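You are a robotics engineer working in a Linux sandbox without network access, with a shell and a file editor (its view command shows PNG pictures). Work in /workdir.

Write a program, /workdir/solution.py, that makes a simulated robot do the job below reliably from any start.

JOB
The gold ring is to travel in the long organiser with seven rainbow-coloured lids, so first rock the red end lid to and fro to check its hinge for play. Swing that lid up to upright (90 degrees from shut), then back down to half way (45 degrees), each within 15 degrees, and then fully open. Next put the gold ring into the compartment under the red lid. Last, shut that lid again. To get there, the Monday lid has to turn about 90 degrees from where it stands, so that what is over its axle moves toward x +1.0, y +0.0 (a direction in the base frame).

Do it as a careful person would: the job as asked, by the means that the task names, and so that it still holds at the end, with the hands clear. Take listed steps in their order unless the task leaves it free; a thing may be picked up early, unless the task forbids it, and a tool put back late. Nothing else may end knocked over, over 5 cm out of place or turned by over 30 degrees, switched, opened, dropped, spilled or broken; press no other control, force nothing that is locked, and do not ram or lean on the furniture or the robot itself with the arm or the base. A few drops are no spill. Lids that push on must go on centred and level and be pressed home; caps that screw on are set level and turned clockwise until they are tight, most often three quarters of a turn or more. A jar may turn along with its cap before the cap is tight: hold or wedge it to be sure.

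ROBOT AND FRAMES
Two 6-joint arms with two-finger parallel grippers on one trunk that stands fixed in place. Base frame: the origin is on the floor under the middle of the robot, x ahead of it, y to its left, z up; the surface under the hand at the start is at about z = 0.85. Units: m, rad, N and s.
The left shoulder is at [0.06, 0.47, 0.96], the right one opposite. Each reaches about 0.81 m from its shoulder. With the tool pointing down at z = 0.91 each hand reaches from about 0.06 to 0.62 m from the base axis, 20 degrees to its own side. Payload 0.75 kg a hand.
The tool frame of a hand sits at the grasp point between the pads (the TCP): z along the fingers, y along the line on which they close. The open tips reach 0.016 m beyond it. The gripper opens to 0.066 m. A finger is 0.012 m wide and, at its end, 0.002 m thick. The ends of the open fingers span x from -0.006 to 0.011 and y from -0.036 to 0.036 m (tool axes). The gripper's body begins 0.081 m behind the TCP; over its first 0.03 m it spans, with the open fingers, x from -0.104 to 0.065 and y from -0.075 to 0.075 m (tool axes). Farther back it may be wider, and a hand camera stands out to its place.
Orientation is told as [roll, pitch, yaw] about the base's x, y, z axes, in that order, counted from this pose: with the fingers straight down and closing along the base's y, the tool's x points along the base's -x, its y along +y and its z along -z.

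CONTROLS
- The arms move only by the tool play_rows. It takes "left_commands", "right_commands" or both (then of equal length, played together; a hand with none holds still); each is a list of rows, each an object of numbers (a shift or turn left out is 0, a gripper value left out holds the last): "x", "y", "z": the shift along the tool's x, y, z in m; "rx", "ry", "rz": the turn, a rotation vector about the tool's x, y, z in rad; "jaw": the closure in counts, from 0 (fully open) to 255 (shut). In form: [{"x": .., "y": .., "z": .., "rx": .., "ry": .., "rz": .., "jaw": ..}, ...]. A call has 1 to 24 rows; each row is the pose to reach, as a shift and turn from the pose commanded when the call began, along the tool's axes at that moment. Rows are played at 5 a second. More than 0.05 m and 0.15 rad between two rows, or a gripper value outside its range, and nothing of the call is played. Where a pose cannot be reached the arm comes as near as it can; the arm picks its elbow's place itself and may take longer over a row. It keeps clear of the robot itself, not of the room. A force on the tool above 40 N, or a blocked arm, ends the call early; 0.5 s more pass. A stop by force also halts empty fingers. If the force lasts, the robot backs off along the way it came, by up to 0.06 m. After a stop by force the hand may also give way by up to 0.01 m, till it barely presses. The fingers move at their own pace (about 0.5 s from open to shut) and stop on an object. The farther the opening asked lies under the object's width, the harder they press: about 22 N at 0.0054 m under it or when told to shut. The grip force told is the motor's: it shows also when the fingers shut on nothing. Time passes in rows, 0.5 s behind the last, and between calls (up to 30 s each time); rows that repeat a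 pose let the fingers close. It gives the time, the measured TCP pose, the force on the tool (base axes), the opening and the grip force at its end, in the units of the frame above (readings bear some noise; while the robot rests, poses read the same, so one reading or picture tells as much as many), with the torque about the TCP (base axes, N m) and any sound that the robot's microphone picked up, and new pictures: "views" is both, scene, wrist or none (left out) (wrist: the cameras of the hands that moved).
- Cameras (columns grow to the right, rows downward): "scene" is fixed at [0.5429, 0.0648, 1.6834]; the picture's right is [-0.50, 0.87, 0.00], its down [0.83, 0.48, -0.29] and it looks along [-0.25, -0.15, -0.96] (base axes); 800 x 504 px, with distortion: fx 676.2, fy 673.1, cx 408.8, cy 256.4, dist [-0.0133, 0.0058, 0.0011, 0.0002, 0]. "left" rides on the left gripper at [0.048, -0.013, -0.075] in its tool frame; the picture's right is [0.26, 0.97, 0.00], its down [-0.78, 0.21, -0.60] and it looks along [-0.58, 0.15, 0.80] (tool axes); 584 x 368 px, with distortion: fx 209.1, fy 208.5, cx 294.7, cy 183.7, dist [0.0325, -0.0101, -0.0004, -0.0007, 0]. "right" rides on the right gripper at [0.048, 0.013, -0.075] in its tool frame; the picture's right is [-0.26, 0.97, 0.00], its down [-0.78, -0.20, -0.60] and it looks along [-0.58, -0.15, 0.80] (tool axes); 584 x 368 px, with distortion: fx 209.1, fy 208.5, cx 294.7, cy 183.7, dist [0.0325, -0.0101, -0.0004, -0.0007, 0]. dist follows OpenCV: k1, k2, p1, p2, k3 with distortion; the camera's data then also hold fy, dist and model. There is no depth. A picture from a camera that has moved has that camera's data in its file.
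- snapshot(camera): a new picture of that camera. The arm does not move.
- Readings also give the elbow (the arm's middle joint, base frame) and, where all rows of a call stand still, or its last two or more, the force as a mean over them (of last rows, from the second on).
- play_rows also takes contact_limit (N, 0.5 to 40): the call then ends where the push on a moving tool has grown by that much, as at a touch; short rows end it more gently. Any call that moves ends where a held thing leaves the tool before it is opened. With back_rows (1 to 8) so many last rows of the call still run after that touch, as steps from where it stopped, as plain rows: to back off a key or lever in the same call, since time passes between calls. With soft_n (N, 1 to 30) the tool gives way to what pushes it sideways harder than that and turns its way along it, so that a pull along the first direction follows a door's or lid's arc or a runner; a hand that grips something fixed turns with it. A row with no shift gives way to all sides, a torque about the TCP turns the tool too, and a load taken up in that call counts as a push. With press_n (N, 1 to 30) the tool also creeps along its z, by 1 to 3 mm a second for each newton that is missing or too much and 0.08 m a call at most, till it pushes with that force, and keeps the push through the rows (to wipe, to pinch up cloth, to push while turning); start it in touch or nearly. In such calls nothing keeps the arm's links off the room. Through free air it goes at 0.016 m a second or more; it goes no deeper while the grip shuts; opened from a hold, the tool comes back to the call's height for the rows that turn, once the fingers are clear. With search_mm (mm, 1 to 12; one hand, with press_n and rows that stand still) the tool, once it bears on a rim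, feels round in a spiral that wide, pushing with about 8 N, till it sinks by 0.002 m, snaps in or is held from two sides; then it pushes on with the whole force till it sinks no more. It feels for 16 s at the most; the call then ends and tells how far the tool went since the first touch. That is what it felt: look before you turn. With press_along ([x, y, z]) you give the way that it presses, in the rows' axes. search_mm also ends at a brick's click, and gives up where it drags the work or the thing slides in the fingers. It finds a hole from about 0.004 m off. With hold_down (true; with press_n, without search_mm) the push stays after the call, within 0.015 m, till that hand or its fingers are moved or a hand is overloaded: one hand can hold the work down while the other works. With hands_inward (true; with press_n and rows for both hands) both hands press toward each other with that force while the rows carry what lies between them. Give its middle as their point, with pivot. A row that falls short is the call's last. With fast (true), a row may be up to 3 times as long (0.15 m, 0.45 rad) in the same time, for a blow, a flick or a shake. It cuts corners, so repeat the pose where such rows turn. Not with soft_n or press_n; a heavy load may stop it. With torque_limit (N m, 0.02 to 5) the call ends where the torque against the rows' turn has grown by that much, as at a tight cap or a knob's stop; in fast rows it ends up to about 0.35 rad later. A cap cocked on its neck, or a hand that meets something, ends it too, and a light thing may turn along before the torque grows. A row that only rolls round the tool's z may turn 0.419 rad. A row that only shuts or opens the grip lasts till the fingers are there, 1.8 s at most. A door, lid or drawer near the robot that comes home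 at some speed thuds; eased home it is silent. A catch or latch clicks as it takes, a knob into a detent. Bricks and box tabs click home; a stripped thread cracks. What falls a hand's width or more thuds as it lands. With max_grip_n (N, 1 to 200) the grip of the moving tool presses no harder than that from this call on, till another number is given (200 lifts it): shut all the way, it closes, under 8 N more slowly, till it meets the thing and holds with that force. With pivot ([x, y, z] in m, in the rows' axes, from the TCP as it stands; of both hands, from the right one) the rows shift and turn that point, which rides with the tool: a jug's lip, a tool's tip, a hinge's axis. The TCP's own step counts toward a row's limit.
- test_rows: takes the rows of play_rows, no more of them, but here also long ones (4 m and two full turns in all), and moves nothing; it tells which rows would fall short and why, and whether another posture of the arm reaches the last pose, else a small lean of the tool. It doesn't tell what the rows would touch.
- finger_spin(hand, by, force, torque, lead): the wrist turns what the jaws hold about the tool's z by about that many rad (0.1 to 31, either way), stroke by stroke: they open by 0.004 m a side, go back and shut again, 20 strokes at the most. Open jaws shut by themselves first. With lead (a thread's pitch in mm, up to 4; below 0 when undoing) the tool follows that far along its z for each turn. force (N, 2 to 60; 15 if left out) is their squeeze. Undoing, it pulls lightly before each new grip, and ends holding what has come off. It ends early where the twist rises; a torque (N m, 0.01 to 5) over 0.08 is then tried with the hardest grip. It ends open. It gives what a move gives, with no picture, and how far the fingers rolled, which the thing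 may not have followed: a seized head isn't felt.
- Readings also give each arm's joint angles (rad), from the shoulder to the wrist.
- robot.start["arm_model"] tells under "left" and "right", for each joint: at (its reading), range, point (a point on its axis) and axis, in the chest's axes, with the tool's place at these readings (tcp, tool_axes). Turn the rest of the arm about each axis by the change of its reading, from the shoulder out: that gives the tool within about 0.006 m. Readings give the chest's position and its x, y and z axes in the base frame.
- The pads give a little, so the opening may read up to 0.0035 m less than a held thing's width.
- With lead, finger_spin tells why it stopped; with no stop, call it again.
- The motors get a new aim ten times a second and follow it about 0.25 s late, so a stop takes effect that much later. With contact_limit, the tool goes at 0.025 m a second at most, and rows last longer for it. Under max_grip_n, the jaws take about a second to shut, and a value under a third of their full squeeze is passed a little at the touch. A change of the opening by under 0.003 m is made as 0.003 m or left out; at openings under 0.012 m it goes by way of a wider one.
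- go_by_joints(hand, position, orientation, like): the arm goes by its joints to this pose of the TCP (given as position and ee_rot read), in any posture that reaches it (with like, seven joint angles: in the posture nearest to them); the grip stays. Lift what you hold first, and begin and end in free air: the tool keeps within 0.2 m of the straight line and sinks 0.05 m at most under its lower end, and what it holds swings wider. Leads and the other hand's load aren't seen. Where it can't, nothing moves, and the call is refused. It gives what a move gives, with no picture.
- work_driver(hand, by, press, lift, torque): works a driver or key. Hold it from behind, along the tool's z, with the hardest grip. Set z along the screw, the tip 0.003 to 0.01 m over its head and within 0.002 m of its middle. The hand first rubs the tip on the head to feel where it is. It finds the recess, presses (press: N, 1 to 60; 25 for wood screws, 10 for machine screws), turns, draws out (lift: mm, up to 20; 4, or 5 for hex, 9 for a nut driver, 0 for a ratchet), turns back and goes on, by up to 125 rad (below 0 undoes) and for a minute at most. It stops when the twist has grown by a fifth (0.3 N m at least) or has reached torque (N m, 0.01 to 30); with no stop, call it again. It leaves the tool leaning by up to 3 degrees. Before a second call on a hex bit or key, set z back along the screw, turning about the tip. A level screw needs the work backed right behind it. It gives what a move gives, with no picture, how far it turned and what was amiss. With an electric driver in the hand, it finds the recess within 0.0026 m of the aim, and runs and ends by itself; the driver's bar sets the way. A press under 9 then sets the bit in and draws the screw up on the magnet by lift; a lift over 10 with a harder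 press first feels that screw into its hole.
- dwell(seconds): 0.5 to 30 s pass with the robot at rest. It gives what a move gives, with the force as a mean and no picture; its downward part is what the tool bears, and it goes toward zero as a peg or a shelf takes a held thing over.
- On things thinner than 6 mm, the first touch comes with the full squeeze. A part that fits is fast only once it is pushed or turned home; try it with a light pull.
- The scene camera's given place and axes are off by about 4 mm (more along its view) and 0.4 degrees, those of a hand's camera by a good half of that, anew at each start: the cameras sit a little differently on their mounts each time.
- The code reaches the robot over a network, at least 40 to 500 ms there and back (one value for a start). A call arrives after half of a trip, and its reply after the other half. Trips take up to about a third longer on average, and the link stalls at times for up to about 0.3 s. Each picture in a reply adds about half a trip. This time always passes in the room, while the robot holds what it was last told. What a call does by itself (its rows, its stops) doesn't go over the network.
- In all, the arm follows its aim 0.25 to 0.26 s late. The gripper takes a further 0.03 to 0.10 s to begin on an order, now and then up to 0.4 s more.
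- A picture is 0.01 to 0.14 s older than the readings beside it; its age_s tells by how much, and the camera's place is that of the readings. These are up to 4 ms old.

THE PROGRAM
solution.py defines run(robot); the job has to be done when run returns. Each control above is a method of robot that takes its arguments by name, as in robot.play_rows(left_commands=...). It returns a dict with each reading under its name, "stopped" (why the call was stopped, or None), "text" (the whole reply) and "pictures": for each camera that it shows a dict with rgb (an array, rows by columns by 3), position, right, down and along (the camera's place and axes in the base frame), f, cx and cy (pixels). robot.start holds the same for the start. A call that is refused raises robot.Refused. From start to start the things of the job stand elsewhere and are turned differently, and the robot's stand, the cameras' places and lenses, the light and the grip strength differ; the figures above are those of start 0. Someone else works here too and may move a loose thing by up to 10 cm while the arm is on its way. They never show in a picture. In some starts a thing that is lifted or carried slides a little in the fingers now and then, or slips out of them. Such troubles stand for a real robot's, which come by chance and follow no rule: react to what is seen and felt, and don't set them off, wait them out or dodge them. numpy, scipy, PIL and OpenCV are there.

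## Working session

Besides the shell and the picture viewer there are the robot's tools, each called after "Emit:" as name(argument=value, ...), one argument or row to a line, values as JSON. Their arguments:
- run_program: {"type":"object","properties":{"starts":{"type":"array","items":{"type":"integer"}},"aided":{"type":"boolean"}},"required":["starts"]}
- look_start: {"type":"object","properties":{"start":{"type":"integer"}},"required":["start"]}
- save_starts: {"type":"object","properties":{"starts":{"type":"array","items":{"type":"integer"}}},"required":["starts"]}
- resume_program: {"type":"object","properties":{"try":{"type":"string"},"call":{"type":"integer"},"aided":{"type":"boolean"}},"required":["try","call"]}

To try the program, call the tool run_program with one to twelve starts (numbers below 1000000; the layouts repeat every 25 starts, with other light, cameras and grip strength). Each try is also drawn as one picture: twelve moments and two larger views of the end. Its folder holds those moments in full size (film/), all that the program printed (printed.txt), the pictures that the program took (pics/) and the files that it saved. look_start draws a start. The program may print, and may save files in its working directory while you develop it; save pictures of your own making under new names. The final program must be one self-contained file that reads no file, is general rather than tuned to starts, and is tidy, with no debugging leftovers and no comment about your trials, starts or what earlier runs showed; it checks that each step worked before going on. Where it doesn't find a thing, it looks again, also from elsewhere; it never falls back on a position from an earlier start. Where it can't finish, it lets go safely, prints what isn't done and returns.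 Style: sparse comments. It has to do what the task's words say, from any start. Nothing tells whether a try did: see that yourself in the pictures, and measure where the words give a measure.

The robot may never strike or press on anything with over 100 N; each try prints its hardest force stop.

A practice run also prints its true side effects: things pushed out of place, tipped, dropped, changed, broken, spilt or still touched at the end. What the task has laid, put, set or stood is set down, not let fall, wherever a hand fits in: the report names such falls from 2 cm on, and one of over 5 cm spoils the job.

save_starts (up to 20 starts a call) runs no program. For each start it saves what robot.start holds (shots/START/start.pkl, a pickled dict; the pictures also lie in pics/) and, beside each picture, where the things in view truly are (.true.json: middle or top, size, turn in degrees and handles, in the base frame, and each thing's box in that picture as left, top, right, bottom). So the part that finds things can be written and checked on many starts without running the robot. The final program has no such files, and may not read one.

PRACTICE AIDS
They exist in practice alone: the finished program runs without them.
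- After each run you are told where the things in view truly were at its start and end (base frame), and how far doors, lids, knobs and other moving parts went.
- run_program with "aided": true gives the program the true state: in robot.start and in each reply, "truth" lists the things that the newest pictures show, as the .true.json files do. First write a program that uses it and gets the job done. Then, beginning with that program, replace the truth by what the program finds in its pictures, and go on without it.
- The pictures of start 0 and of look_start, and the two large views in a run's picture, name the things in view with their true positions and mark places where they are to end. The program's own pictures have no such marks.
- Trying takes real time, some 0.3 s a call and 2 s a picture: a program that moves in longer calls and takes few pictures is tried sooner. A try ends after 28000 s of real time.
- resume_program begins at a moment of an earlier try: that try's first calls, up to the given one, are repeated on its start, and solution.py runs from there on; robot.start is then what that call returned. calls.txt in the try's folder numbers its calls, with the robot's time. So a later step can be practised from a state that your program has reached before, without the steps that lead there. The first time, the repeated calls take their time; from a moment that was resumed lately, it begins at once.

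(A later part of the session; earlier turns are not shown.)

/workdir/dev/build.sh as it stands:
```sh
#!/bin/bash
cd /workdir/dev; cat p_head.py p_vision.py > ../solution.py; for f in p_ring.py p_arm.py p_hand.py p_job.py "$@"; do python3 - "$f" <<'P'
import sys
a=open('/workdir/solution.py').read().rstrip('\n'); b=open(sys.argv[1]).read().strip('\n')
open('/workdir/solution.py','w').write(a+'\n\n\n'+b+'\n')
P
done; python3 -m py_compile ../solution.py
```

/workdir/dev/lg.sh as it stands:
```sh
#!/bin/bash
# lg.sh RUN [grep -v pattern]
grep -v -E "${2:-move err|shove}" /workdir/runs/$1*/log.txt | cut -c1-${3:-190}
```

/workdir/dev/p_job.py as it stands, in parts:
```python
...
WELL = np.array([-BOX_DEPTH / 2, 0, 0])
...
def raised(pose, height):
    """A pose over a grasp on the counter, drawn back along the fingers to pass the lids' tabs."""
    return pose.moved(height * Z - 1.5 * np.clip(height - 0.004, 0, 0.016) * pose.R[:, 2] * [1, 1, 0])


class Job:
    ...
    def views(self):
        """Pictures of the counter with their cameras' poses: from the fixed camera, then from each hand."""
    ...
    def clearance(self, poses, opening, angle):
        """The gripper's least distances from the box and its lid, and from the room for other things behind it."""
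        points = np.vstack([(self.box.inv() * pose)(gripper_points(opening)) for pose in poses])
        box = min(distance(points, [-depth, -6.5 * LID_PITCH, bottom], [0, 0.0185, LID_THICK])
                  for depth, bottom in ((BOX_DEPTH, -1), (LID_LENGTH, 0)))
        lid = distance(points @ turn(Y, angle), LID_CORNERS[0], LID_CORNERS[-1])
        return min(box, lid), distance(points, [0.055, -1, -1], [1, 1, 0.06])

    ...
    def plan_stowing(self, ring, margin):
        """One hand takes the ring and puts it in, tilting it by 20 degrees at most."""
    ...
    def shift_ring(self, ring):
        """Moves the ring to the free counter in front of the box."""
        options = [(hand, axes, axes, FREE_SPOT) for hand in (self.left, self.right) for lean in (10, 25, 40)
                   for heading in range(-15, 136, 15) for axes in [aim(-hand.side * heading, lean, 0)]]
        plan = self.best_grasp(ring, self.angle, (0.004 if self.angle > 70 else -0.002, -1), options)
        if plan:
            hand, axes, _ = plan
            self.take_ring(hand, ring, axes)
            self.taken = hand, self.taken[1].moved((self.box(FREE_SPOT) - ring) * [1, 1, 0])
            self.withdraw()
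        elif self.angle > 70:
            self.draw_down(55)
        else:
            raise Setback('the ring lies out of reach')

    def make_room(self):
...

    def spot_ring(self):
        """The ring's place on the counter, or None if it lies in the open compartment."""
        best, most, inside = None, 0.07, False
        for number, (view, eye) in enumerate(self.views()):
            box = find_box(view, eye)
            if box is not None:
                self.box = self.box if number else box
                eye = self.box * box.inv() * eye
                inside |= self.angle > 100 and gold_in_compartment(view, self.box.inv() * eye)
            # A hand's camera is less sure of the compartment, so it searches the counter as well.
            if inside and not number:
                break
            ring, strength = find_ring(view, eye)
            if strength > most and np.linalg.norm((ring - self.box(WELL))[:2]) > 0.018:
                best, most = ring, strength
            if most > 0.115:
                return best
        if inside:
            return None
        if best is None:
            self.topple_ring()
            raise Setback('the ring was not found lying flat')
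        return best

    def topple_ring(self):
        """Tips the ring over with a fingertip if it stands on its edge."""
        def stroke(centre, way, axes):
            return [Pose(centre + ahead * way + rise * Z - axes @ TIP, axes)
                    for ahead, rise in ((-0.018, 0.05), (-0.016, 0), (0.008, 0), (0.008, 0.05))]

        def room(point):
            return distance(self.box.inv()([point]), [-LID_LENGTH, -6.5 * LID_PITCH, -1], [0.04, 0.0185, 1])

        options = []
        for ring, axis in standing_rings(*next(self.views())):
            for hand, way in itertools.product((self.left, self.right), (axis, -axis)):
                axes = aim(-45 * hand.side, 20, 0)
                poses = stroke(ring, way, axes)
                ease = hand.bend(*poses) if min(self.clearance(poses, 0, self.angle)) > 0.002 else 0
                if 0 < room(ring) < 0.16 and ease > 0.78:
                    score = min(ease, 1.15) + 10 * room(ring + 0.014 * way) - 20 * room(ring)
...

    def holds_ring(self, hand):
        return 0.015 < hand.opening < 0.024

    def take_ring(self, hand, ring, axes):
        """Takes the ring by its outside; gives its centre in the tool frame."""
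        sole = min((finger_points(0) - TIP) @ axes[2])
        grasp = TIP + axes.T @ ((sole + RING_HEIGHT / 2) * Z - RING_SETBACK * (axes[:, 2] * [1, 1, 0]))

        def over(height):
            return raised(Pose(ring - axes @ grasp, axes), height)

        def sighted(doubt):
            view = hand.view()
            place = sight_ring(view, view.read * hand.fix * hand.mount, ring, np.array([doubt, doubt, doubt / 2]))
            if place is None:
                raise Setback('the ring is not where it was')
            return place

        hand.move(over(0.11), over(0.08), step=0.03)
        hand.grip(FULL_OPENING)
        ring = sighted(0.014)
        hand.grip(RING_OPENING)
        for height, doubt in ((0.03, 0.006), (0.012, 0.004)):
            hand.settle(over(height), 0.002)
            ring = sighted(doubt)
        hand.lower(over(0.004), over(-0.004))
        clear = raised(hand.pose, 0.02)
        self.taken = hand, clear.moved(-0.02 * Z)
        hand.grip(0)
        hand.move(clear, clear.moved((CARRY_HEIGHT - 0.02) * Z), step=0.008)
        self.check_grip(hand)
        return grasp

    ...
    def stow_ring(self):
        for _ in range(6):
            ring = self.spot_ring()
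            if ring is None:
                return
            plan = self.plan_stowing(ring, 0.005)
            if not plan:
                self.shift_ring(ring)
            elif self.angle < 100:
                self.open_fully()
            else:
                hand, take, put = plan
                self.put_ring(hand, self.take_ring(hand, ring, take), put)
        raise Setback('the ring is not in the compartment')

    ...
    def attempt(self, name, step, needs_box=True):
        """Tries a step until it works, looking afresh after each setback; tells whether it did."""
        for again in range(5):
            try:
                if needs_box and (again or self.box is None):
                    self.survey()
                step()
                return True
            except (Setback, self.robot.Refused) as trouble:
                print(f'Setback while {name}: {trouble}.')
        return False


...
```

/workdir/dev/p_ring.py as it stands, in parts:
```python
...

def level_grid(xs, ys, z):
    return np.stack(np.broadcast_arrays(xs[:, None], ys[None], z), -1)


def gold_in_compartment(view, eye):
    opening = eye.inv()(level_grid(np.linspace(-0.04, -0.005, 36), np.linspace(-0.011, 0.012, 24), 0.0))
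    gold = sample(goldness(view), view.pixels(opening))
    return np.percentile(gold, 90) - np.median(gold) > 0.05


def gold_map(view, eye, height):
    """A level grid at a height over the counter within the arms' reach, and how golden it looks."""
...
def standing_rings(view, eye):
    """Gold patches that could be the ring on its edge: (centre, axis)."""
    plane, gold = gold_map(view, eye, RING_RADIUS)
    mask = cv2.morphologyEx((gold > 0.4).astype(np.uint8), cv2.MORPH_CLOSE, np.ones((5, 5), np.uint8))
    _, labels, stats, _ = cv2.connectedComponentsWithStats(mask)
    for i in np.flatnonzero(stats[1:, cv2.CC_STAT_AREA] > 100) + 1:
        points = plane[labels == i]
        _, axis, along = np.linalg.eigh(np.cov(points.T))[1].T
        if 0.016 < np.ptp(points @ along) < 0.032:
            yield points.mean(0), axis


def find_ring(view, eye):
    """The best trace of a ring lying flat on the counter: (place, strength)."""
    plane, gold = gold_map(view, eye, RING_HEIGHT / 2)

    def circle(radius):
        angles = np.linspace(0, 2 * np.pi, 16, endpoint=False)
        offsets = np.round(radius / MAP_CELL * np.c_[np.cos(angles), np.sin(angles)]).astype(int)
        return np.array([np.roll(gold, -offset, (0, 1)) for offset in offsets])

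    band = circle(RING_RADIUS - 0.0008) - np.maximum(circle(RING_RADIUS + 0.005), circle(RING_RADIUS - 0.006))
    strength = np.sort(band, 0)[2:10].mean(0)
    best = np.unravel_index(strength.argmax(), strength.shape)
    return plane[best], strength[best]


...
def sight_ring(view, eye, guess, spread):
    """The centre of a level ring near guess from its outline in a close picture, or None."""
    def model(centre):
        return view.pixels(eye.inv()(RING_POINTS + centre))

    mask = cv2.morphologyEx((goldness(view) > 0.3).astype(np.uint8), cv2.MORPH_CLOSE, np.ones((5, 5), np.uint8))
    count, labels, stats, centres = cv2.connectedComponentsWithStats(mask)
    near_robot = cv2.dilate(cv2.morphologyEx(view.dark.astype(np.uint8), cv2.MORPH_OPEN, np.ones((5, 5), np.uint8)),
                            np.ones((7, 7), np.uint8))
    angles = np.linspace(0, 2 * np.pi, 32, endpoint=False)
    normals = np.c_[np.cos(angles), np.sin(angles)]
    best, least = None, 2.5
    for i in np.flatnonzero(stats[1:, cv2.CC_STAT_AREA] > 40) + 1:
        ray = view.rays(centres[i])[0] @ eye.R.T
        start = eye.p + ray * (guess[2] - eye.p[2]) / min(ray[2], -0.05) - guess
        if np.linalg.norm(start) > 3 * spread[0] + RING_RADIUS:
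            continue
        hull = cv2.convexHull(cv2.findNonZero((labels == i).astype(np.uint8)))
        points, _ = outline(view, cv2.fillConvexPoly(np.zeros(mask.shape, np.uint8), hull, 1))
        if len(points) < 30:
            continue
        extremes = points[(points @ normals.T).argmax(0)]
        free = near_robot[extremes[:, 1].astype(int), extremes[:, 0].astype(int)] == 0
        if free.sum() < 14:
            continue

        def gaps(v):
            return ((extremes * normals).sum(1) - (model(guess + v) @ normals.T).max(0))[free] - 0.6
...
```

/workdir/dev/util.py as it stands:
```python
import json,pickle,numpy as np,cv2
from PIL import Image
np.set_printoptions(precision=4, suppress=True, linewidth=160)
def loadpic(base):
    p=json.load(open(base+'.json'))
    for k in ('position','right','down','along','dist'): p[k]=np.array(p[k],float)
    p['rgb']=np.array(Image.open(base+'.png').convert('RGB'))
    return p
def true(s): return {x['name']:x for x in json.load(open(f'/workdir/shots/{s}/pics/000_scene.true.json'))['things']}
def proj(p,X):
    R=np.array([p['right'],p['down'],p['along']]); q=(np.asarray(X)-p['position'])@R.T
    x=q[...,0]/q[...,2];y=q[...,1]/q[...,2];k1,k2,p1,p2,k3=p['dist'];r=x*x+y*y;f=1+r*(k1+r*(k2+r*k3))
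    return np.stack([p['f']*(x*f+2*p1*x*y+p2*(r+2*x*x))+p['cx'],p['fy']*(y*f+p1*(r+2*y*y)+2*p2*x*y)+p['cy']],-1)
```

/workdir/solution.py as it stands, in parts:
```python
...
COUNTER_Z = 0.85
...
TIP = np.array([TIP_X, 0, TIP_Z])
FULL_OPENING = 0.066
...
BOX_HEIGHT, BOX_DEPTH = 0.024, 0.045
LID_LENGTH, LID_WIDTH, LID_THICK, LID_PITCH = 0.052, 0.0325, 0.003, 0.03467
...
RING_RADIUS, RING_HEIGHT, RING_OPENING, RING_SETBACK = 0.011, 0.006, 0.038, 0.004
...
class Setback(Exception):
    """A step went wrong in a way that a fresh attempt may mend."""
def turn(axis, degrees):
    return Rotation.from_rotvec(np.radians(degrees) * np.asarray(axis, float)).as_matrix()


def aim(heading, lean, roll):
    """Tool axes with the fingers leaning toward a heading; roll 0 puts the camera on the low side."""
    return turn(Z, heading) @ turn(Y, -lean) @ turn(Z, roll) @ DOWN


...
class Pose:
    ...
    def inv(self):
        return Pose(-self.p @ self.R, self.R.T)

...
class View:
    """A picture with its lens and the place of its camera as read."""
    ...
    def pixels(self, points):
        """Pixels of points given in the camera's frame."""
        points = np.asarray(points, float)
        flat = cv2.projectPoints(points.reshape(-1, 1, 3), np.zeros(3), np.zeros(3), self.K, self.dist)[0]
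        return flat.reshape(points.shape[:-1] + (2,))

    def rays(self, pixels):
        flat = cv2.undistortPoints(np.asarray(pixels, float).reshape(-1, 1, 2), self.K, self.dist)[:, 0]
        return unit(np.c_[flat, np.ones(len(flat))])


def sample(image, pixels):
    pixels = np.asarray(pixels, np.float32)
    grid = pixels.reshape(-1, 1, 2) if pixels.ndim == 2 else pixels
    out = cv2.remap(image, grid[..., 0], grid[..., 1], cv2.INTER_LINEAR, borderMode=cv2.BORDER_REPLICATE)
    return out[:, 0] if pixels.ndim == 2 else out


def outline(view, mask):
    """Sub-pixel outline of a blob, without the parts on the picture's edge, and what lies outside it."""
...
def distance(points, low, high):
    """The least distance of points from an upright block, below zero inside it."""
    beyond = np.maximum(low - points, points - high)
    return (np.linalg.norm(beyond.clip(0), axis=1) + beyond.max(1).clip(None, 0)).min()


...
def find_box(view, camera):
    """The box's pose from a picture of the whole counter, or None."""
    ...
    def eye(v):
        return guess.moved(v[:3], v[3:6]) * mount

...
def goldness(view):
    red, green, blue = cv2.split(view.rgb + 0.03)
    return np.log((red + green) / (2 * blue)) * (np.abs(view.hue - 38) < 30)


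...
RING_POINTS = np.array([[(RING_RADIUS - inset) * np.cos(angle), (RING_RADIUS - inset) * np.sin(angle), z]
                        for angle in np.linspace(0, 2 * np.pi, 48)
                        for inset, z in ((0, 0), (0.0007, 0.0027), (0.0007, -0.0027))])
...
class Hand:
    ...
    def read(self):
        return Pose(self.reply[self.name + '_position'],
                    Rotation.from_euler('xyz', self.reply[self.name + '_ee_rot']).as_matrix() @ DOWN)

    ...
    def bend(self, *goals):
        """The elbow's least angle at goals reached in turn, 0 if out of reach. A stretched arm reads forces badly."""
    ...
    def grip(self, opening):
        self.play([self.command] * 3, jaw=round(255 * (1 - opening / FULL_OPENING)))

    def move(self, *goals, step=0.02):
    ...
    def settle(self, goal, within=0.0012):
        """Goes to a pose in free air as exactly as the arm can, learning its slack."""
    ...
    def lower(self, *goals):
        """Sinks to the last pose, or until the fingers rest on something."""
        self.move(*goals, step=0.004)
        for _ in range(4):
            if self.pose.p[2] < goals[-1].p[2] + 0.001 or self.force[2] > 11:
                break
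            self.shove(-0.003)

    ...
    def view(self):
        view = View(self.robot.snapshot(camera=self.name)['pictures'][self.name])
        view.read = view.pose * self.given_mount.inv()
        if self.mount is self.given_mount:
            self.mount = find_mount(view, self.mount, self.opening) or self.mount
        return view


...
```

View /workdir/pics/v.png

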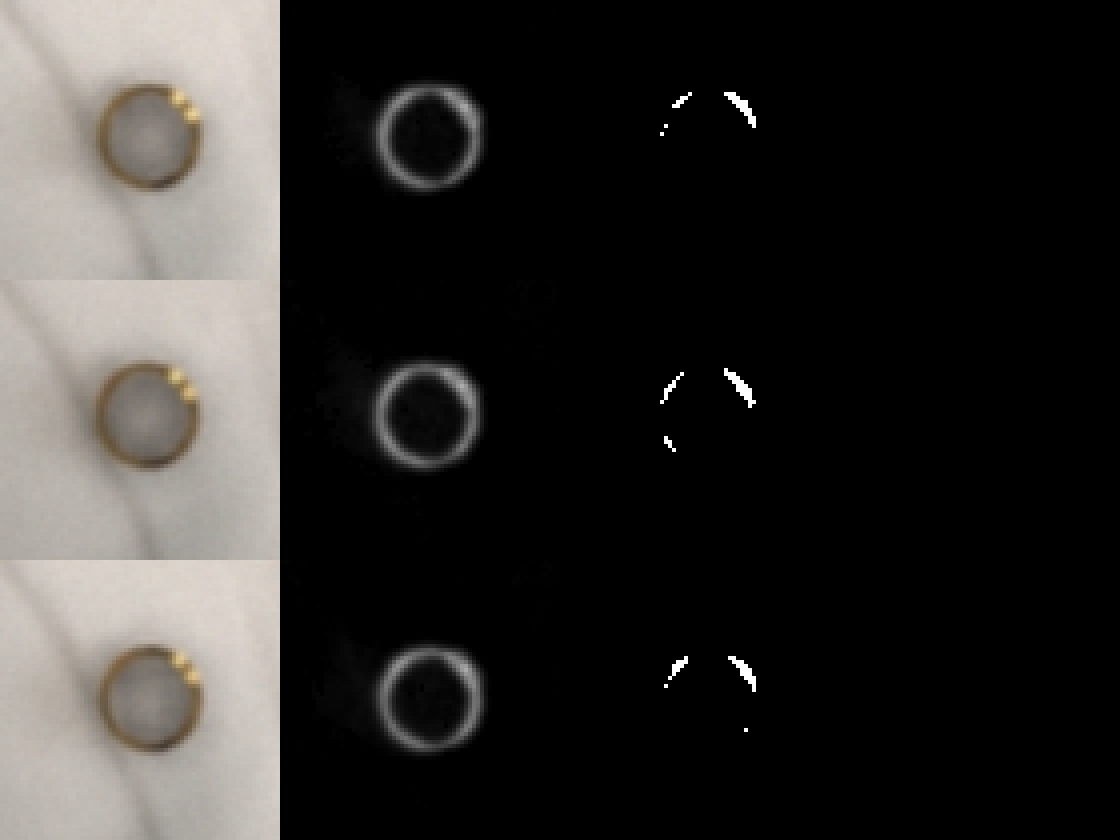

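```bash
cd /workdir; cat > dev/k2.py <<'E'
import sys,glob; sys.path.insert(0,'/workdir/dev')
from util import *
src=open('/workdir/solution.py').read().split('import pickle, sys, traceback')[0]; exec(src)
np.set_printoptions(precision=2)
rows=[]
for f in sorted(glob.glob('/workdir/runs/0[23]*/looks.pkl')):
    if int(f.split('/')[3][:3])<22: continue
    for l in pickle.load(open(f,'rb')):
        if l['kind']!='ring': continue
        v=View(l['pic']); eye=Pose(*l['eye']); c=l['res'] if l['res'] is not None else l['guess']
        g=goldness(v)
        P=v.pixels(eye.inv()(RING_POINTS+c)); u=P.mean(0); r=np.ptp(P,axis=0).max()/2
        # peak goldness along rays from the centre, and the background outside
        a=np.linspace(0,2*np.pi,36,endpoint=False); d=np.c_[np.cos(a),np.sin(a)]
        prof=sample(g,u+d[:,None]*np.linspace(0.4*r,1.2*r,20)[None,:,None]).max(1)
        out=sample(g,u+d[:,None]*np.linspace(1.5*r,2.5*r,10)[None,:,None])
        rows.append((f.split('/')[3],l['n'],l['spread'][0],r,*np.percentile(prof,[10,50,90]),*np.percentile(out,[50,90]),l['res'] is not None))
pickle.dump(rows,open('/tmp/k2.pkl','wb'))
A=np.array([r[2:] for r in rows],float)
for s in np.unique(A[:,0]):
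    B=A[(A[:,0]==s)&(A[:,-1]>0)]
    if len(B)<3: continue
    print(s,len(B)); print(np.percentile(B[:,1:-1],[0,5,50,95,100],axis=0))
for r in rows:
    if not r[-1]: print(r[0],r[1],np.array(r[2:]))
E
python3 dev/k2.py
```

```text
0.004 73
[[19.39  0.5   0.58  0.61  0.    0.01]
 [20.35  0.56  0.62  0.69  0.    0.02]
 [21.46  0.7   0.89  1.07  0.01  0.03]
 [22.74  0.83  1.22  1.5   0.03  0.05]
 [23.78  0.93  1.38  1.67  0.04  0.05]]
0.005 32
[[16.92  0.44  0.49  0.53  0.    0.01]
 [17.3   0.52  0.57  0.66  0.    0.01]
 [19.2   0.64  0.81  0.91  0.    0.03]
 [21.09  0.72  1.    1.28  0.02  0.04]
 [22.37  0.75  1.11  1.42  0.03  0.04]]
0.006 41
[[17.33  0.45  0.48  0.56  0.    0.  ]
 [18.15  0.49  0.54  0.59  0.    0.01]
 [19.01  0.65  0.82  0.98  0.01  0.03]
 [20.26  0.74  1.08  1.26  0.02  0.04]
 [20.53  0.82  1.11  1.57  0.02  0.04]]
0.012 32
[[14.44  0.04  0.4   0.45  0.    0.01]
 [14.57  0.29  0.47  0.52  0.    0.01]
 [16.33  0.55  0.67  0.76  0.    0.03]
 [19.54  0.64  0.87  1.04  0.02  0.04]
 [19.89  0.68  0.89  1.13  0.02  0.05]]
0.014 43
[[12.95  0.28  0.33  0.42  0.    0.  ]
 [13.09  0.29  0.36  0.42  0.    0.  ]
 [15.7   0.52  0.67  0.81  0.01  0.03]
 [18.88  0.64  0.84  1.02  0.02  0.06]
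 [21.09  0.67  0.96  1.14  0.03  0.09]]
024_start142 73 [ 0.01 14.97 -0.    0.01  0.48  0.    0.02  0.  ]
025_start223 71 [ 0.01 14.4  -0.    0.    0.02  0.    0.02  0.  ]
030_start243 119 [ 0.01 17.71  0.03  0.4   0.71  0.01  0.29  0.  ]
030_start243 132 [ 0.01 19.69  0.66  0.83  0.95  0.    0.05  0.  ]
030_start243 142 [ 0.01 17.51  0.06  0.52  0.74  0.02  0.25  0.  ]
030_start243 155 [ 0.01 19.59  0.69  0.86  0.97  0.    0.06  0.  ]
031_start1005 79 [ 0.01 13.52  0.2   0.26  0.33 -0.    0.    0.  ]
031_start1005 87 [ 0.01 13.55  0.21  0.27  0.33 -0.    0.    0.  ]
031_start1005 95 [ 0.01 13.47  0.21  0.26  0.33 -0.    0.    0.  ]
031_start1005 103 [ 0.01 13.51  0.2   0.27  0.32 -0.    0.    0.  ]
031_start1005 111 [ 0.01 13.54  0.2   0.28  0.31 -0.    0.    0.  ]
```

```bash
cd /workdir/dev; cp p_job.py old_job_031.py; cp p_ring.py old_ring_031.py; python3 - <<'E'
s=open('p_ring.py').read()
s=s.replace('''def level_grid(xs, ys, z):''','''def gold_patches(gold, least):
    """Masks of the patches that stand out in a map of goldness."""
    level = np.clip(0.35 * cv2.dilate(gold, np.ones((31, 31), np.uint8)), 0.12, 0.3)
    mask = cv2.morphologyEx((gold > level).astype(np.uint8), cv2.MORPH_CLOSE, np.ones((5, 5), np.uint8))
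    _, labels, stats, _ = cv2.connectedComponentsWithStats(mask)
    return [labels == i for i in np.flatnonzero(stats[1:, cv2.CC_STAT_AREA] > least) + 1]


def level_grid(xs, ys, z):''')
s=s.replace('''    mask = cv2.morphologyEx((gold > 0.4).astype(np.uint8), cv2.MORPH_CLOSE, np.ones((5, 5), np.uint8))
    _, labels, stats, _ = cv2.connectedComponentsWithStats(mask)
    for i in np.flatnonzero(stats[1:, cv2.CC_STAT_AREA] > 100) + 1:
        points = plane[labels == i]
        _, axis, along = np.linalg.eigh(np.cov(points.T))[1].T
        if 0.016 < np.ptp(points @ along) < 0.032:
''','''    for mask in gold_patches(gold, 100):
        points = plane[mask]
        _, axis, along = np.linalg.eigh(np.cov(points.T))[1].T
        if max(0.016, 1.15 * np.ptp(points @ axis)) < np.ptp(points @ along) < 0.032:
''')
s=s.replace('''    mask = cv2.morphologyEx((goldness(view) > 0.3).astype(np.uint8), cv2.MORPH_CLOSE, np.ones((5, 5), np.uint8))
    count, labels, stats, centres = cv2.connectedComponentsWithStats(mask)
''','')
s=s.replace('''    for i in np.flatnonzero(stats[1:, cv2.CC_STAT_AREA] > 40) + 1:
        ray = view.rays(centres[i])[0] @ eye.R.T
''','''    for mask in gold_patches(goldness(view), 40):
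        pixels = cv2.findNonZero(mask.astype(np.uint8))
        ray = view.rays(pixels.mean(0))[0] @ eye.R.T
''')
s=s.replace('''        hull = cv2.convexHull(cv2.findNonZero((labels == i).astype(np.uint8)))
        points, _ = outline(view, cv2.fillConvexPoly(np.zeros(mask.shape, np.uint8), hull, 1))
''','''        points, _ = outline(view, cv2.fillConvexPoly(np.zeros(mask.shape, np.uint8), cv2.convexHull(pixels), 1))
''')
open('p_ring.py','w').write(s)
E
./build.sh x_debug.py
cat > k3.py <<'E'
import sys,glob; sys.path.insert(0,'/workdir/dev')
from util import *
src=open('/workdir/solution.py').read().split('import pickle, sys, traceback')[0]; exec(src)
np.set_printoptions(precision=2)
D=[]
for f in sorted(glob.glob('/workdir/runs/0[23]*/looks.pkl')):
    if int(f.split('/')[3][:3])<22: continue
    for l in pickle.load(open(f,'rb')):
        if l['kind']!='ring': continue
        v=View(l['pic']); eye=Pose(*l['eye'])
        r=sight_ring(v,eye,l['guess'],l['spread'])
        if r is None or l['res'] is None: print(f.split('/')[3],l['n'],'old',l['res'] is not None,'new',None if r is None else (r-l['guess'])*1e3)
        else:
            D.append((r-l['res'])*1e3)
            if np.abs(D[-1]).max()>0.7: print(f.split('/')[3],l['n'],l['spread'][0],D[-1])
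print(len(D),np.percentile(np.abs(D),[50,95,100],axis=0))
E
python3 k3.py; cat ../runs/030_start245/calls.txt | sed -n '95,112p' | cut -c1-110; ./lg.sh 030_start245 | sed -n '/FAULT drop2 at/,+14p'; ./lg.sh 030_start244 | sed -n '/FAULT drop2 at/,+10p';  ./lg.sh 030_start243 | sed -n '/FAULT drop2 at/,+14p'
```

```text
022_start9 70 0.012 [ 0.06 -0.25  0.88]
023_start120 70 0.012 [ 0.07 -0.17  1.42]
024_start142 73 old False new [12.58  1.59 -0.62]
025_start223 71 old False new None
025_start223 78 0.014 [ 0.04 -0.09  0.75]
025_start225 95 0.014 [0.31 0.09 4.71]
029_start239 79 0.014 [ 0.25 -0.94  4.64]
029_start239 106 0.014 [ 0.32 -0.36  3.05]
030_start243 119 old False new None
030_start243 132 old False new None
030_start243 142 old False new None
030_start243 155 old False new None
031_start1000 72 0.014 [ 0.01 -0.03  0.82]
031_start1005 79 old False new [-0.64 -1.45 -1.91]
031_start1005 87 old False new [-0.52 -1.45 -1.68]
031_start1005 95 old False new [-0.59 -1.42 -1.62]
031_start1005 103 old False new [-0.72 -1.56 -1.62]
031_start1005 111 old False new [-0.56 -1.3  -1.52]
031_start1006 89 0.014 [-0.05 -0.4   1.77]
031_start1009 68 0.014 [-0.11 -0.1   1.48]
221 [[0.   0.   0.  ]
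 [0.06 0.1  0.62]
 [0.32 0.94 4.71]]
95 137.8 s snapshot
96 140.8 s play_rows
97 142.5 s play_rows
98 145.0 s play_rows
99 145.2 s snapshot
100 148.1 s play_rows
101 149.9 s play_rows
102 152.4 s play_rows
103 152.5 s snapshot
104 155.3 s play_rows
105 157.0 s play_rows
106 160.1 s play_rows
107 160.3 s snapshot
108 163.6 s play_rows
109 165.4 s play_rows
110 168.2 s play_rows
111 168.4 s snapshot
112 171.8 s play_rows
[80] !! FAULT drop2 at 1.0487363673746528
[82]    l grip 30.0 -> 30.0
[83]    l grip 0.0 -> 0.0
[84] !! SETBACK the ring is not in the fingers
[84] == survey []
[88] find_ring in well? False T 120.0 [0.458, -0.031, 0.874] (-91.0, 0) ([0.376, -0.045, 0.86], 90)
[88] find_ring (array([415.9, -78.2, 853. ]), 0.05) T 120.0 [0.458, -0.031, 0.874] (-91.0, 0) ([0.376, -0.045, 0.86], 90)
[89]    r grip 66.0 -> 65.7
[92] find_ring (array([464.9, -74.7, 853. ]), 0.02) T 120.0 [0.458, -0.031, 0.874] (-91.0, 0) ([0.376, -0.045, 0.86], 90)
[93]    l grip 66.0 -> 65.9
[96] find_ring (array([ 709.2, -255.3,  853. ]), 0.01) T 120.0 [0.458, -0.031, 0.874] (-91.0, 0) ([0.376, -0.045, 0.86], 90)
[97]    r grip 66.0 -> 65.7
[100] find_ring in well? False T 120.0 [0.458, -0.031, 0.874] (-91.0, 0) ([0.376, -0.045, 0.86], 90)
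[100] find_ring (array([432.7, -77.5, 853. ]), 0.02) T 120.0 [0.458, -0.031, 0.874] (-91.0, 0) ([0.376, -0.045, 0.86], 90)
[101]    l grip 66.0 -> 65.9
[89] !! FAULT drop2 at 1.2191487414185445
[91]    l grip 30.0 -> 29.8
[92]    l grip 0.0 -> 0.0
[93] !! SETBACK the ring is not in the fingers
[93] == survey []
[97] find_ring in well? True T 120.0 [0.453, 0.018, 0.874] (-90.0, 0) ([0.408, 0.017, 0.877], 0)
[97] == shut []
[97] == draw_down [6]
[98]    l grip 66.0 -> 65.9
[100] look d [ 5.7  4.2 -0.7] [ 0.   1.4 -0.1] ang 121.2 T 120.0 [0.453, 0.018, 0.874] (-90.0, 0) ([0.408, 0.017, 0.877], 0)
[106] look d [ 1.6 -0.  -0.6] [ 0.4 -0.1 -0.2] ang 12.3 T 7.3 [0.452, 0.017, 0.874] (-90.0, 0) ([0.408, 0.016, 0.877], 7)
[88] !! FAULT drop2 at 0.9519810643669049
[90]    r grip 30.0 -> 30.4
[91]    r grip 0.0 -> 0.0
[92] !! SETBACK the ring is not in the fingers
[92] == survey []
[95] find_ring in well? False T 120.0 [0.507, -0.034, 0.874] (-91.0, 0) ([0.452, -0.048, 0.86], 54)
[95] find_ring (array([452.3, -86.6, 853. ]), 0.03) T 120.0 [0.507, -0.034, 0.874] (-91.0, 0) ([0.452, -0.048, 0.86], 54)
[96]    r grip 66.0 -> 66.0
[99] find_ring in well? False T 120.0 [0.507, -0.034, 0.874] (-91.0, 0) ([0.452, -0.048, 0.86], 54)
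[99] find_ring (array([442.5, -43.9, 853. ]), 0.3) T 120.0 [0.507, -0.034, 0.874] (-91.0, 0) ([0.452, -0.048, 0.86], 54)
[99] plan none ring in box [-50.7 -11.3 -21. ]
[99] == shift_ring []
[99] plan none ring in box [-50.7 -11.3 -21. ]
[99] == draw_down [55]
[100]    l grip 66.0 -> 66.0
```

```bash
cd /workdir/dev; python3 - <<'E'
s=open('p_job.py').read()
old=s[s.index('    def spot_ring(self):'):s.index('    def holds_ring(self, hand):')]
new='''    def spot_ring(self):
        """The place of the ring on the counter or on the box, or None if it lies in the open compartment."""
        best, most, inside = None, 0.07, False
        for number, (view, eye) in enumerate(self.views()):
            box = find_box(view, eye)
            if box is not None:
                self.box = self.box if number else box
                eye = self.box * box.inv() * eye
                inside |= self.angle > 100 and gold_in_compartment(view, self.box.inv() * eye)
            ring, strength = find_ring(view, eye, 0)
            if self.beside_box(ring) < 0:
                ring, strength = find_ring(view, eye, BOX_HEIGHT + LID_THICK)
                if strength > 0.13 and (np.abs(self.box.inv()(ring) - WELL)[:2] > [0.016, 0.012]).any():
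                    return ring
            elif strength > most:
                best, most = ring, strength
            # A hand's camera is less sure of the compartment, so it searches the counter as well.
            if inside and not number:
                break
            if most > 0.115:
                return best
        if inside:
            return None
        if best is None:
            self.topple_ring()
            raise Setback('the ring was not found lying flat')
        return best

    def beside_box(self, point):
        return distance(self.box.inv()([point]), [-BOX_DEPTH - 0.004, -6.5 * LID_PITCH, -1], [0.004, 0.022, 1])

    def topple_ring(self):
        """Tips the ring over with a fingertip if it stands on its edge or leans on the box."""
        def stroke(centre, way, axes):
            start, end = (Pose(centre + ahead * way - axes @ TIP, axes) for ahead in (-0.02, 0.008))
            return [raised(start, 0.05), raised(start, 0.02), start, end, raised(end, 0.02), raised(end, 0.05)]

        options = []
        for ring, axis in standing_rings(*next(self.views())):
            if not -0.002 < self.beside_box(ring) < 0.2:
                continue
            for hand, angle, lean in itertools.product((self.left, self.right), range(0, 360, 45), (25, 45)):
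                way, axes = turn(Z, angle) @ axis, aim(-30 * hand.side, lean, 0)
                poses = stroke(ring, way, axes)
                ease = hand.bend(*poses) if min(self.clearance(poses, 0, self.angle)) > 0 else 0
                if ease > 0.78:
                    score = min(ease, 1.15) + abs(way @ axis) + 10 * self.beside_box(ring + 0.014 * way)
                    options.append((score - 20 * self.beside_box(ring), hand, ring, way, axes))
        if not options:
            return
        _, hand, ring, way, axes = max(options, key=lambda option: option[0])
        hand.grip(FULL_OPENING)
        hand.move(*[raised(Pose(ring - axes @ TIP, axes), rise) for rise in (0.1, 0.07)], step=0.03)
        view = hand.view()
        hand.grip(0)
        for centre, _ in standing_rings(view, view.read * hand.fix * hand.mount):
            if np.linalg.norm(centre - ring) < 0.025:
                hand.move(*stroke(centre, way, axes), step=0.005)
                return

'''
s=s.replace(old,new)
old=s[s.index('        def sighted(doubt):'):s.index('        hand.lower(over(0.004), over(-0.004))')]
new='''        def sighted(doubt):
            view = hand.view()
            return sight_ring(view, view.read * hand.fix * hand.mount, ring, np.array([doubt, doubt, doubt / 2]))

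        hand.move(over(0.11), over(0.08), step=0.03)
        hand.grip(FULL_OPENING)
        place = sighted(0.014)
        hand.grip(RING_OPENING)
        if place is None:
            hand.move(over(0.045))
            place = sighted(0.014)
        for height, doubt in ((0.03, 0.006), (0.012, 0.004)):
            if place is not None:
                ring = place
                hand.settle(over(height), 0.002)
                place = sighted(doubt)
        if place is None:
            self.topple_ring()
            raise Setback('the ring does not lie where it was')
        ring = place
'''
s=s.replace(old,new)
s=s.replace('''        else:
            raise Setback('the ring lies out of reach')''','''        else:
            self.topple_ring()
            raise Setback('the ring lies out of reach')''')
s=s.replace('''            plan = self.plan_stowing(ring, 0.005)
''','''            plan = self.plan_stowing(ring, 0.005 if ring[2] < COUNTER_Z + BOX_HEIGHT else -0.001)
''')
s=s.replace("for again in range(5):","for again in range(6):")
open('p_job.py','w').write(s)
s=open('p_ring.py').read()
s=s.replace('''def find_ring(view, eye):
    """The best trace of a ring lying flat on the counter: (place, strength)."""
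    plane, gold = gold_map(view, eye, RING_HEIGHT / 2)''','''def find_ring(view, eye, height):
    """The best trace of a ring lying flat at a height over the counter: (place, strength)."""
    plane, gold = gold_map(view, eye, height + RING_HEIGHT / 2)''')
open('p_ring.py','w').write(s)
E
./build.sh x_debug.py
cat > k4.py <<'E'
# every scene picture taken with the lid open: where does find_ring point, relative to the well
import sys,glob,re,os; sys.path.insert(0,'/workdir/dev')
from util import *
src=open('/workdir/solution.py').read().split('import pickle, sys, traceback')[0]; exec(src)
np.set_printoptions(precision=0)
for d in sorted(glob.glob('/workdir/runs/0[23]*')):
    if int(d.split('/')[3][:3])<24: continue
    out=[]
    for f in sorted(glob.glob(d+'/pics/*_scene.json'))[-2:]:
        v=View(loadpic(f[:-5])); b=find_box(v,v.pose)
        if b is None: continue
        if not gold_in_compartment(v,b.inv()*v.pose): continue
        r,s=find_ring(v,v.pose,0); r2,s2=find_ring(v,v.pose,0.027)
        if out and abs(out[-1][2]-s)<0.01: continue
        out.append((os.path.basename(f)[:3],(b.inv()(r)-WELL)[:2]*1e3,round(float(s),2),(b.inv()(r2)-WELL)[:2]*1e3,round(float(s2),2)))
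    print(d.split('/')[3],*[' '.join(map(str,o)) for o in out],sep=' | ')
E
python3 k4.py
```

```text
024_start116 | 111 [ 3. -4.] 0.08 [ 5. -5.] 0.05
024_start122 | 109 [ 1. -4.] 0.1 [ 3. -6.] 0.07
024_start138 | 121 [2. 0.] 0.13 [5. 5.] 0.12
024_start142 | 126 [ 3. -3.] 0.08 [-18. -52.] 0.05
024_start200 | 117 [ 4. -4.] 0.17 [-3. -1.] 0.16
024_start201 | 122 [ 3. -3.] 0.16 [ 6. -2.] 0.15
024_start202 | 128 [ 2. -1.] 0.09 [2. 0.] 0.08
024_start203 | 109 [3. 3.] 0.19 [-1.  6.] 0.18
025_start216 | 146 [-3.  4.] 0.2 [-1.  5.] 0.19
025_start219
025_start220 | 239 [ 3. -3.] 0.15 [-5. -6.] 0.11
025_start222 | 146 [ 2. -5.] 0.07 [ 2. -2.] 0.06
025_start223 | 127 [ 1. -1.] 0.2 [ 1. -2.] 0.18
025_start225 | 141 [ 3. -3.] 0.14 [-2. -3.] 0.11
025_start226 | 150 [ 3. -2.] 0.14 [-6.  2.] 0.13
025_start229 | 154 [2. 2.] 0.23 [-9.  1.] 0.21
025_start230
025_start231 | 155 [ 3. -2.] 0.24 [-4.  4.] 0.23
026_start216 | 145 [ 136. -308.] 0.04 [ 134. -297.] 0.04
027_start216 | 141 [-1. -4.] 0.11 [ 1. -1.] 0.09
028_start216 | 144 [ 123. -309.] 0.03 [ 120. -298.] 0.04
029_start216
029_start230 | 157 [-1.  2.] 0.14 [2. 9.] 0.13
029_start232 | 113 [-1. -6.] 0.17 [ 2. -5.] 0.14
029_start235 | 146 [ 2. -0.] 0.13 [ 1. -2.] 0.12
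029_start238 | 110 [7. 1.] 0.15 [ 6. -0.] 0.14
029_start239 | 151 [ 2. -5.] 0.07 [ 3. -6.] 0.04
029_start240 | 139 [-0. -2.] 0.11 [ 0. -1.] 0.1
029_start243
030_start216 | 140 [ 0. -1.] 0.22 [2. 1.] 0.2
030_start243
030_start244
030_start245
031_start1000 | 117 [ 2. -1.] 0.15 [5. 1.] 0.14
031_start1001 | 124 [ 1. -2.] 0.05 [-211.  -62.] 0.04
031_start1002 | 116 [-20. -48.] 0.04 [-17. -53.] 0.04
031_start1003 | 116 [0. 3.] 0.13 [-0. -2.] 0.12
031_start1004 | 123 [3. 3.] 0.14 [3. 0.] 0.12
031_start1005
031_start1006 | 134 [-1.  0.] 0.25 [ 4. -0.] 0.23
031_start1007 | 118 [2. 1.] 0.14 [1. 1.] 0.13
031_start1008 | 111 [ 3. -4.] 0.05 [ 7. -4.] 0.03
031_start1009 | 114 [ 1. -4.] 0.1 [ 5. -5.] 0.08
031_start1010 | 117 [1. 3.] 0.19 [-5.  1.] 0.18
031_start1011 | 119 [1. 1.] 0.15 [-5.  5.] 0.14
```

```bash
cd /workdir/dev; for s in 025_start219 025_start230; do ./lg.sh $s | grep -E 'find_ring|==|SETB' | tail -9 | cut -c1-170; ls ../runs/$s/pics | grep scene.png | tr '\n' ' '; echo; done; ls ../runs/030_start244/pics | grep scene.png | tr '\n' ' '
cat > k5.py <<'E'
import sys,glob,re,os; sys.path.insert(0,'/workdir/dev')
from util import *
src=open('/workdir/solution.py').read().split('import pickle, sys, traceback')[0]; exec(src)
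np.set_printoptions(precision=0)
for d in sys.argv[1:]:
    for f in sorted(glob.glob('/workdir/runs/'+d+'/pics/*_scene.json')):
        v=View(loadpic(f[:-5])); b=find_box(v,v.pose)
        if b is None: print(f,'nobox'); continue
        r,s=find_ring(v,v.pose,0); r2,s2=find_ring(v,v.pose,0.027)
        print(d,os.path.basename(f)[:3],gold_in_compartment(v,b.inv()*v.pose),(b.inv()(r)-WELL)[:2]*1e3,round(float(s),2),(b.inv()(r2)-WELL)[:2]*1e3,round(float(s2),2),[(c*1e3,a*100) for c,a in standing_rings(v,v.pose)])
E
python3 k5.py 030_start244 030_start243 030_start245 025_start219 | cut -c1-260
```

```text
[157] find_ring (array([ 180., -340.,  853.]), 0.0) T 120.0 [0.459, 0.02, 0.874] (-92.0, 0) ([0.318, 0.017, 0.853], 0)
[161] find_ring in well? False T 120.0 [0.459, 0.02, 0.874] (-92.0, 0) ([0.318, 0.017, 0.853], 0)
[161] find_ring (array([606.3, 131.1, 853. ]), 0.02) T 120.0 [0.459, 0.02, 0.874] (-92.0, 0) ([0.318, 0.017, 0.853], 0)
[165] find_ring in well? False T 120.0 [0.459, 0.02, 0.874] (-92.0, 0) ([0.318, 0.017, 0.853], 0)
[165] find_ring (array([ 658.8, -176.2,  853. ]), 0.02) T 120.0 [0.459, 0.02, 0.874] (-92.0, 0) ([0.318, 0.017, 0.853], 0)
[169] find_ring in well? True T 120.0 [0.459, 0.02, 0.874] (-92.0, 0) ([0.318, 0.017, 0.853], 0)
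[169] == shut []
[169] == draw_down [6]
[178] == press ['left', 34]
000_scene.png 006_scene.png 012_scene.png 094_scene.png 128_scene.png 187_scene.png 
[133] find_ring (array([455.8, -99.9, 853. ]), 0.06) T 53.3 [0.507, -0.031, 0.874] (-90.0, 0) ([0.449, -0.094, 0.853], 0)
[137] find_ring (array([464.2, -89.4, 853. ]), 0.37) T 53.3 [0.507, -0.031, 0.874] (-90.0, 0) ([0.449, -0.094, 0.853], 0)
[137] == shift_ring []
[137] !! SETBACK the ring lies out of reach
[137] == survey []
[139] find_ring (array([455.8, -99.9, 853. ]), 0.06) T 53.3 [0.507, -0.031, 0.874] (-90.0, 0) ([0.449, -0.094, 0.853], 0)
[143] find_ring (array([463.5, -89.4, 853. ]), 0.36) T 53.3 [0.507, -0.031, 0.874] (-90.0, 0) ([0.449, -0.094, 0.853], 0)
[143] == shift_ring []
[143] !! SETBACK the ring lies out of reach
000_scene.png 006_scene.png 007_scene.png 099_scene.png 124_scene.png 125_scene.png 146_scene.png 151_scene.png 152_scene.png 157_scene.png 158_scene.png 163_scene.png 164_scene.png 
000_scene.png 006_scene.png 007_scene.png 088_scene.png 116_scene.png 117_scene.png 141_scene.png 157_scene.png 172_scene.png 186_scene.png 030_start244 000 False [-114.    4.] 0.31 [-121.    7.] 0.27 [(array([ 299., -145.,  861.]), array([46., 89.,  0.])), (array([ 350., -289.,  861.]), array([30., 96., -0.])), (array([416., 111., 861.]), array([13., 99.,  0.])), (array([448., 129., 861.]), array
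030_start244 006 False [-114.    4.] 0.33 [-121.    7.] 0.29 []
030_start244 007 False [-114.    4.] 0.34 [-121.    7.] 0.29 []
030_start244 088 False [-113.   -0.] 0.34 [-121.    3.] 0.3 []
030_start244 116 True [-13.  -3.] 0.35 [-24.   0.] 0.32 []
030_start244 117 True [-13.  -3.] 0.35 [-24.  -0.] 0.33 [(array([336., 328., 861.]), array([-100.,   -1.,   -0.]))]
030_start244 141 False [ -8. -56.] 0.04 [-19. -51.] 0.05 [(array([336., 330., 861.]), array([-100.,    4.,    0.])), (array([407.,  13., 861.]), array([-100.,    0.,    0.]))]
030_start244 157 False [ -8. -56.] 0.04 [-19. -51.] 0.05 [(array([341., 328., 861.]), array([-100.,    6.,   -0.]))]
030_start244 172 False [ -8. -57.] 0.08 [-19. -52.] 0.08 [(array([340., 329., 861.]), array([-100.,    5.,   -0.]))]
030_start244 186 False [ 263. -286.] 0.04 [-19. -51.] 0.03 [(array([339., 330., 861.]), array([-100.,    5.,    0.]))]
030_start243 000 False [-135.  -94.] 0.25 [-129.  -91.] 0.21 [(array([259.,  45., 861.]), array([26., 97.,  0.]))]
030_start243 006 False [-135.  -94.] 0.19 [-129.  -92.] 0.16 [(array([260.,  45., 861.]), array([24., 97., -0.]))]
030_start243 007 False [-135.  -94.] 0.19 [-129.  -92.] 0.16 [(array([261.,  45., 861.]), array([24., 97., -0.]))]
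030_start243 087 False [-137.  -99.] 0.19 [-131.  -96.] 0.16 [(array([260.,  45., 861.]), array([29., 96.,  0.]))]
030_start243 115 False [-19. -54.] 0.03 [-16. -53.] 0.03 [(array([260.,  45., 861.]), array([24., 97.,  0.]))]
030_start243 116 False [-19. -54.] 0.03 [-16. -53.] 0.03 [(array([260.,  45., 861.]), array([29., 96., -0.]))]
030_start243 137 False [-19. -54.] 0.03 [-16. -53.] 0.03 [(array([261.,  45., 861.]), array([24., 97., -0.]))]
030_start243 147 False [-19. -54.] 0.02 [-16. -53.] 0.02 [(array([260.,  45., 861.]), array([26., 96.,  0.]))]
030_start243 148 False [-19. -54.] 0.02 [-16. -53.] 0.02 [(array([259.,  46., 861.]), array([22., 98.,  0.]))]
030_start243 161 False [-19. -54.] 0.02 [-16. -53.] 0.02 [(array([260.,  45., 861.]), array([24., 97., -0.]))]
030_start243 162 False [-19. -54.] 0.03 [-17. -53.] 0.03 [(array([260.,  45., 861.]), array([28., 96.,  0.]))]
030_start243 172 False [-19. -54.] 0.02 [-16. -53.] 0.03 [(array([260.,  45., 861.]), array([25., 97.,  0.]))]
030_start243 173 False [-19. -54.] 0.02 [-16. -53.] 0.02 [(array([261.,  45., 861.]), array([30., 96.,  0.]))]
030_start245 000 False [-81.  51.] 0.3 [-78.  45.] 0.26 [(array([642., -44., 861.]), array([-100.,    9.,   -0.])), (array([715.,  94., 861.]), array([-100.,   -4.,   -0.]))]
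030_start245 006 False [-80.  51.] 0.29 [-77.  45.] 0.26 [(array([642., -44., 861.]), array([-100.,    8.,   -0.]))]
030_start245 007 False [-80.  51.] 0.29 [-77.  45.] 0.26 [(array([642., -44., 861.]), array([-100.,    8.,   -0.]))]
030_start245 080 False [-85.  44.] 0.29 [-83.  38.] 0.25 [(array([642., -44., 861.]), array([-100.,    7.,   -0.]))]
030_start245 106 False [-18. -49.] 0.05 [-17. -53.] 0.05 [(array([375., -44., 861.]), array([67., 74., -0.])), (array([642., -44., 861.]), array([-100.,    8.,   -0.])), (array([715.,  95., 861.]), array([-100.,   -6.,   -0.]))]
030_start245 107 False [-18. -49.] 0.05 [-17. -53.] 0.04 [(array([375., -44., 861.]), array([67., 74., -0.])), (array([642., -44., 861.]), array([-100.,    8.,   -0.])), (array([715.,  95., 861.]), array([-100.,   -6.,   -0.]))]
030_start245 149 False [-18. -49.] 0.04 [-17. -52.] 0.04 [(array([375., -44., 861.]), array([67., 74., -0.])), (array([642., -44., 861.]), array([-100.,    7.,   -0.])), (array([715.,  95., 861.]), array([-100.,   -5.,   -0.]))]
030_start245 177 False [-18. -49.] 0.04 [-17. -52.] 0.05 [(array([375., -44., 861.]), array([67., 74., -0.])), (array([642., -44., 861.]), array([-100.,    8.,   -0.])), (array([715.,  95., 861.]), array([-100.,   -8.,   -0.]))]
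030_start245 178 False [-18. -49.] 0.05 [-17. -52.] 0.05 [(array([375., -44., 861.]), array([67., 74., -0.])), (array([642., -44., 861.]), array([-100.,    8.,   -0.])), (array([715.,  95., 861.]), array([-100.,   -6.,    0.]))]
030_start245 206 False [-18. -49.] 0.04 [-17. -52.] 0.04 [(array([375., -44., 861.]), array([67., 74., -0.])), (array([642., -44., 861.]), array([-100.,    9.,   -0.])), (array([715.,  95., 861.]), array([-99., -11.,  -0.]))]
030_start245 207 False [235. 210.] 0.04 [228. 198.] 0.04 [(array([375., -44., 861.]), array([67., 74., -0.])), (array([642., -44., 861.]), array([-100.,    8.,   -0.])), (array([715.,  95., 861.]), array([-100.,   -5.,   -0.]))]
030_start245 234 False [-18. -49.] 0.04 [-17. -52.] 0.04 [(array([375., -44., 861.]), array([67., 74., -0.])), (array([642., -44., 861.]), array([-100.,    8.,   -0.]))]
030_start245 235 False [-18. -49.] 0.04 [-17. -52.] 0.04 [(array([375., -44., 861.]), array([67., 74., -0.])), (array([642., -44., 861.]), array([-100.,    7.,   -0.])), (array([715.,  95., 861.]), array([-100.,   -4.,    0.]))]
025_start219 000 False [-113.    3.] 0.16 [-109.    2.] 0.15 [(array([188., 274., 861.]), array([-99., -17.,  -0.])), (array([ 200., -155.,  861.]), array([-10.,  99.,   0.])), (array([203., -98., 861.]), array([-100.,    2.,   -0.])), (array([ 207., -199.,  8
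025_start219 006 False [-113.    3.] 0.16 [-110.    2.] 0.14 [(array([219., 258., 861.]), array([ -4., 100.,   0.])), (array([223., 203., 861.]), array([-90.,  44.,   0.])), (array([451.,  15., 861.]), array([-100.,   -1.,    0.]))]
025_start219 012 False [-113.    3.] 0.16 [-110.    2.] 0.14 [(array([214., 227., 861.]), array([90., 44.,  0.])), (array([451.,  14., 861.]), array([-100.,   -0.,    0.]))]
025_start219 094 False [-114.   -1.] 0.16 [-111.   -2.] 0.14 [(array([214., 196., 861.]), array([-99., -11.,   0.])), (array([223.,  69., 861.]), array([12., 99., -0.])), (array([218., 275., 861.]), array([72., 69., -0.]))]
025_start219 128 False [-113.   -2.] 0.16 [-110.   -3.] 0.14 [(array([212., 203., 861.]), array([-99.,  13.,  -0.])), (array([226., 279., 861.]), array([-100.,    7.,   -0.]))]
025_start219 187 False [-119.   -8.] 0.16 [-115.   -8.] 0.14 [(array([220.,  69., 861.]), array([21., 98.,  0.])), (array([223., 276., 861.]), array([-85.,  53.,   0.])), (array([223., 323., 861.]), array([-90.,  44.,   0.]))]
```

```bash
cd /workdir; python3 - <<'E'
import cv2,numpy as np
a=cv2.imread('runs/030_start243/pics/116_scene.png'); b=cv2.imread('runs/030_start245/pics/107_scene.png')
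cv2.imwrite('pics/v.png',np.hstack([a,b]))
E
```

```text
(no output)
```

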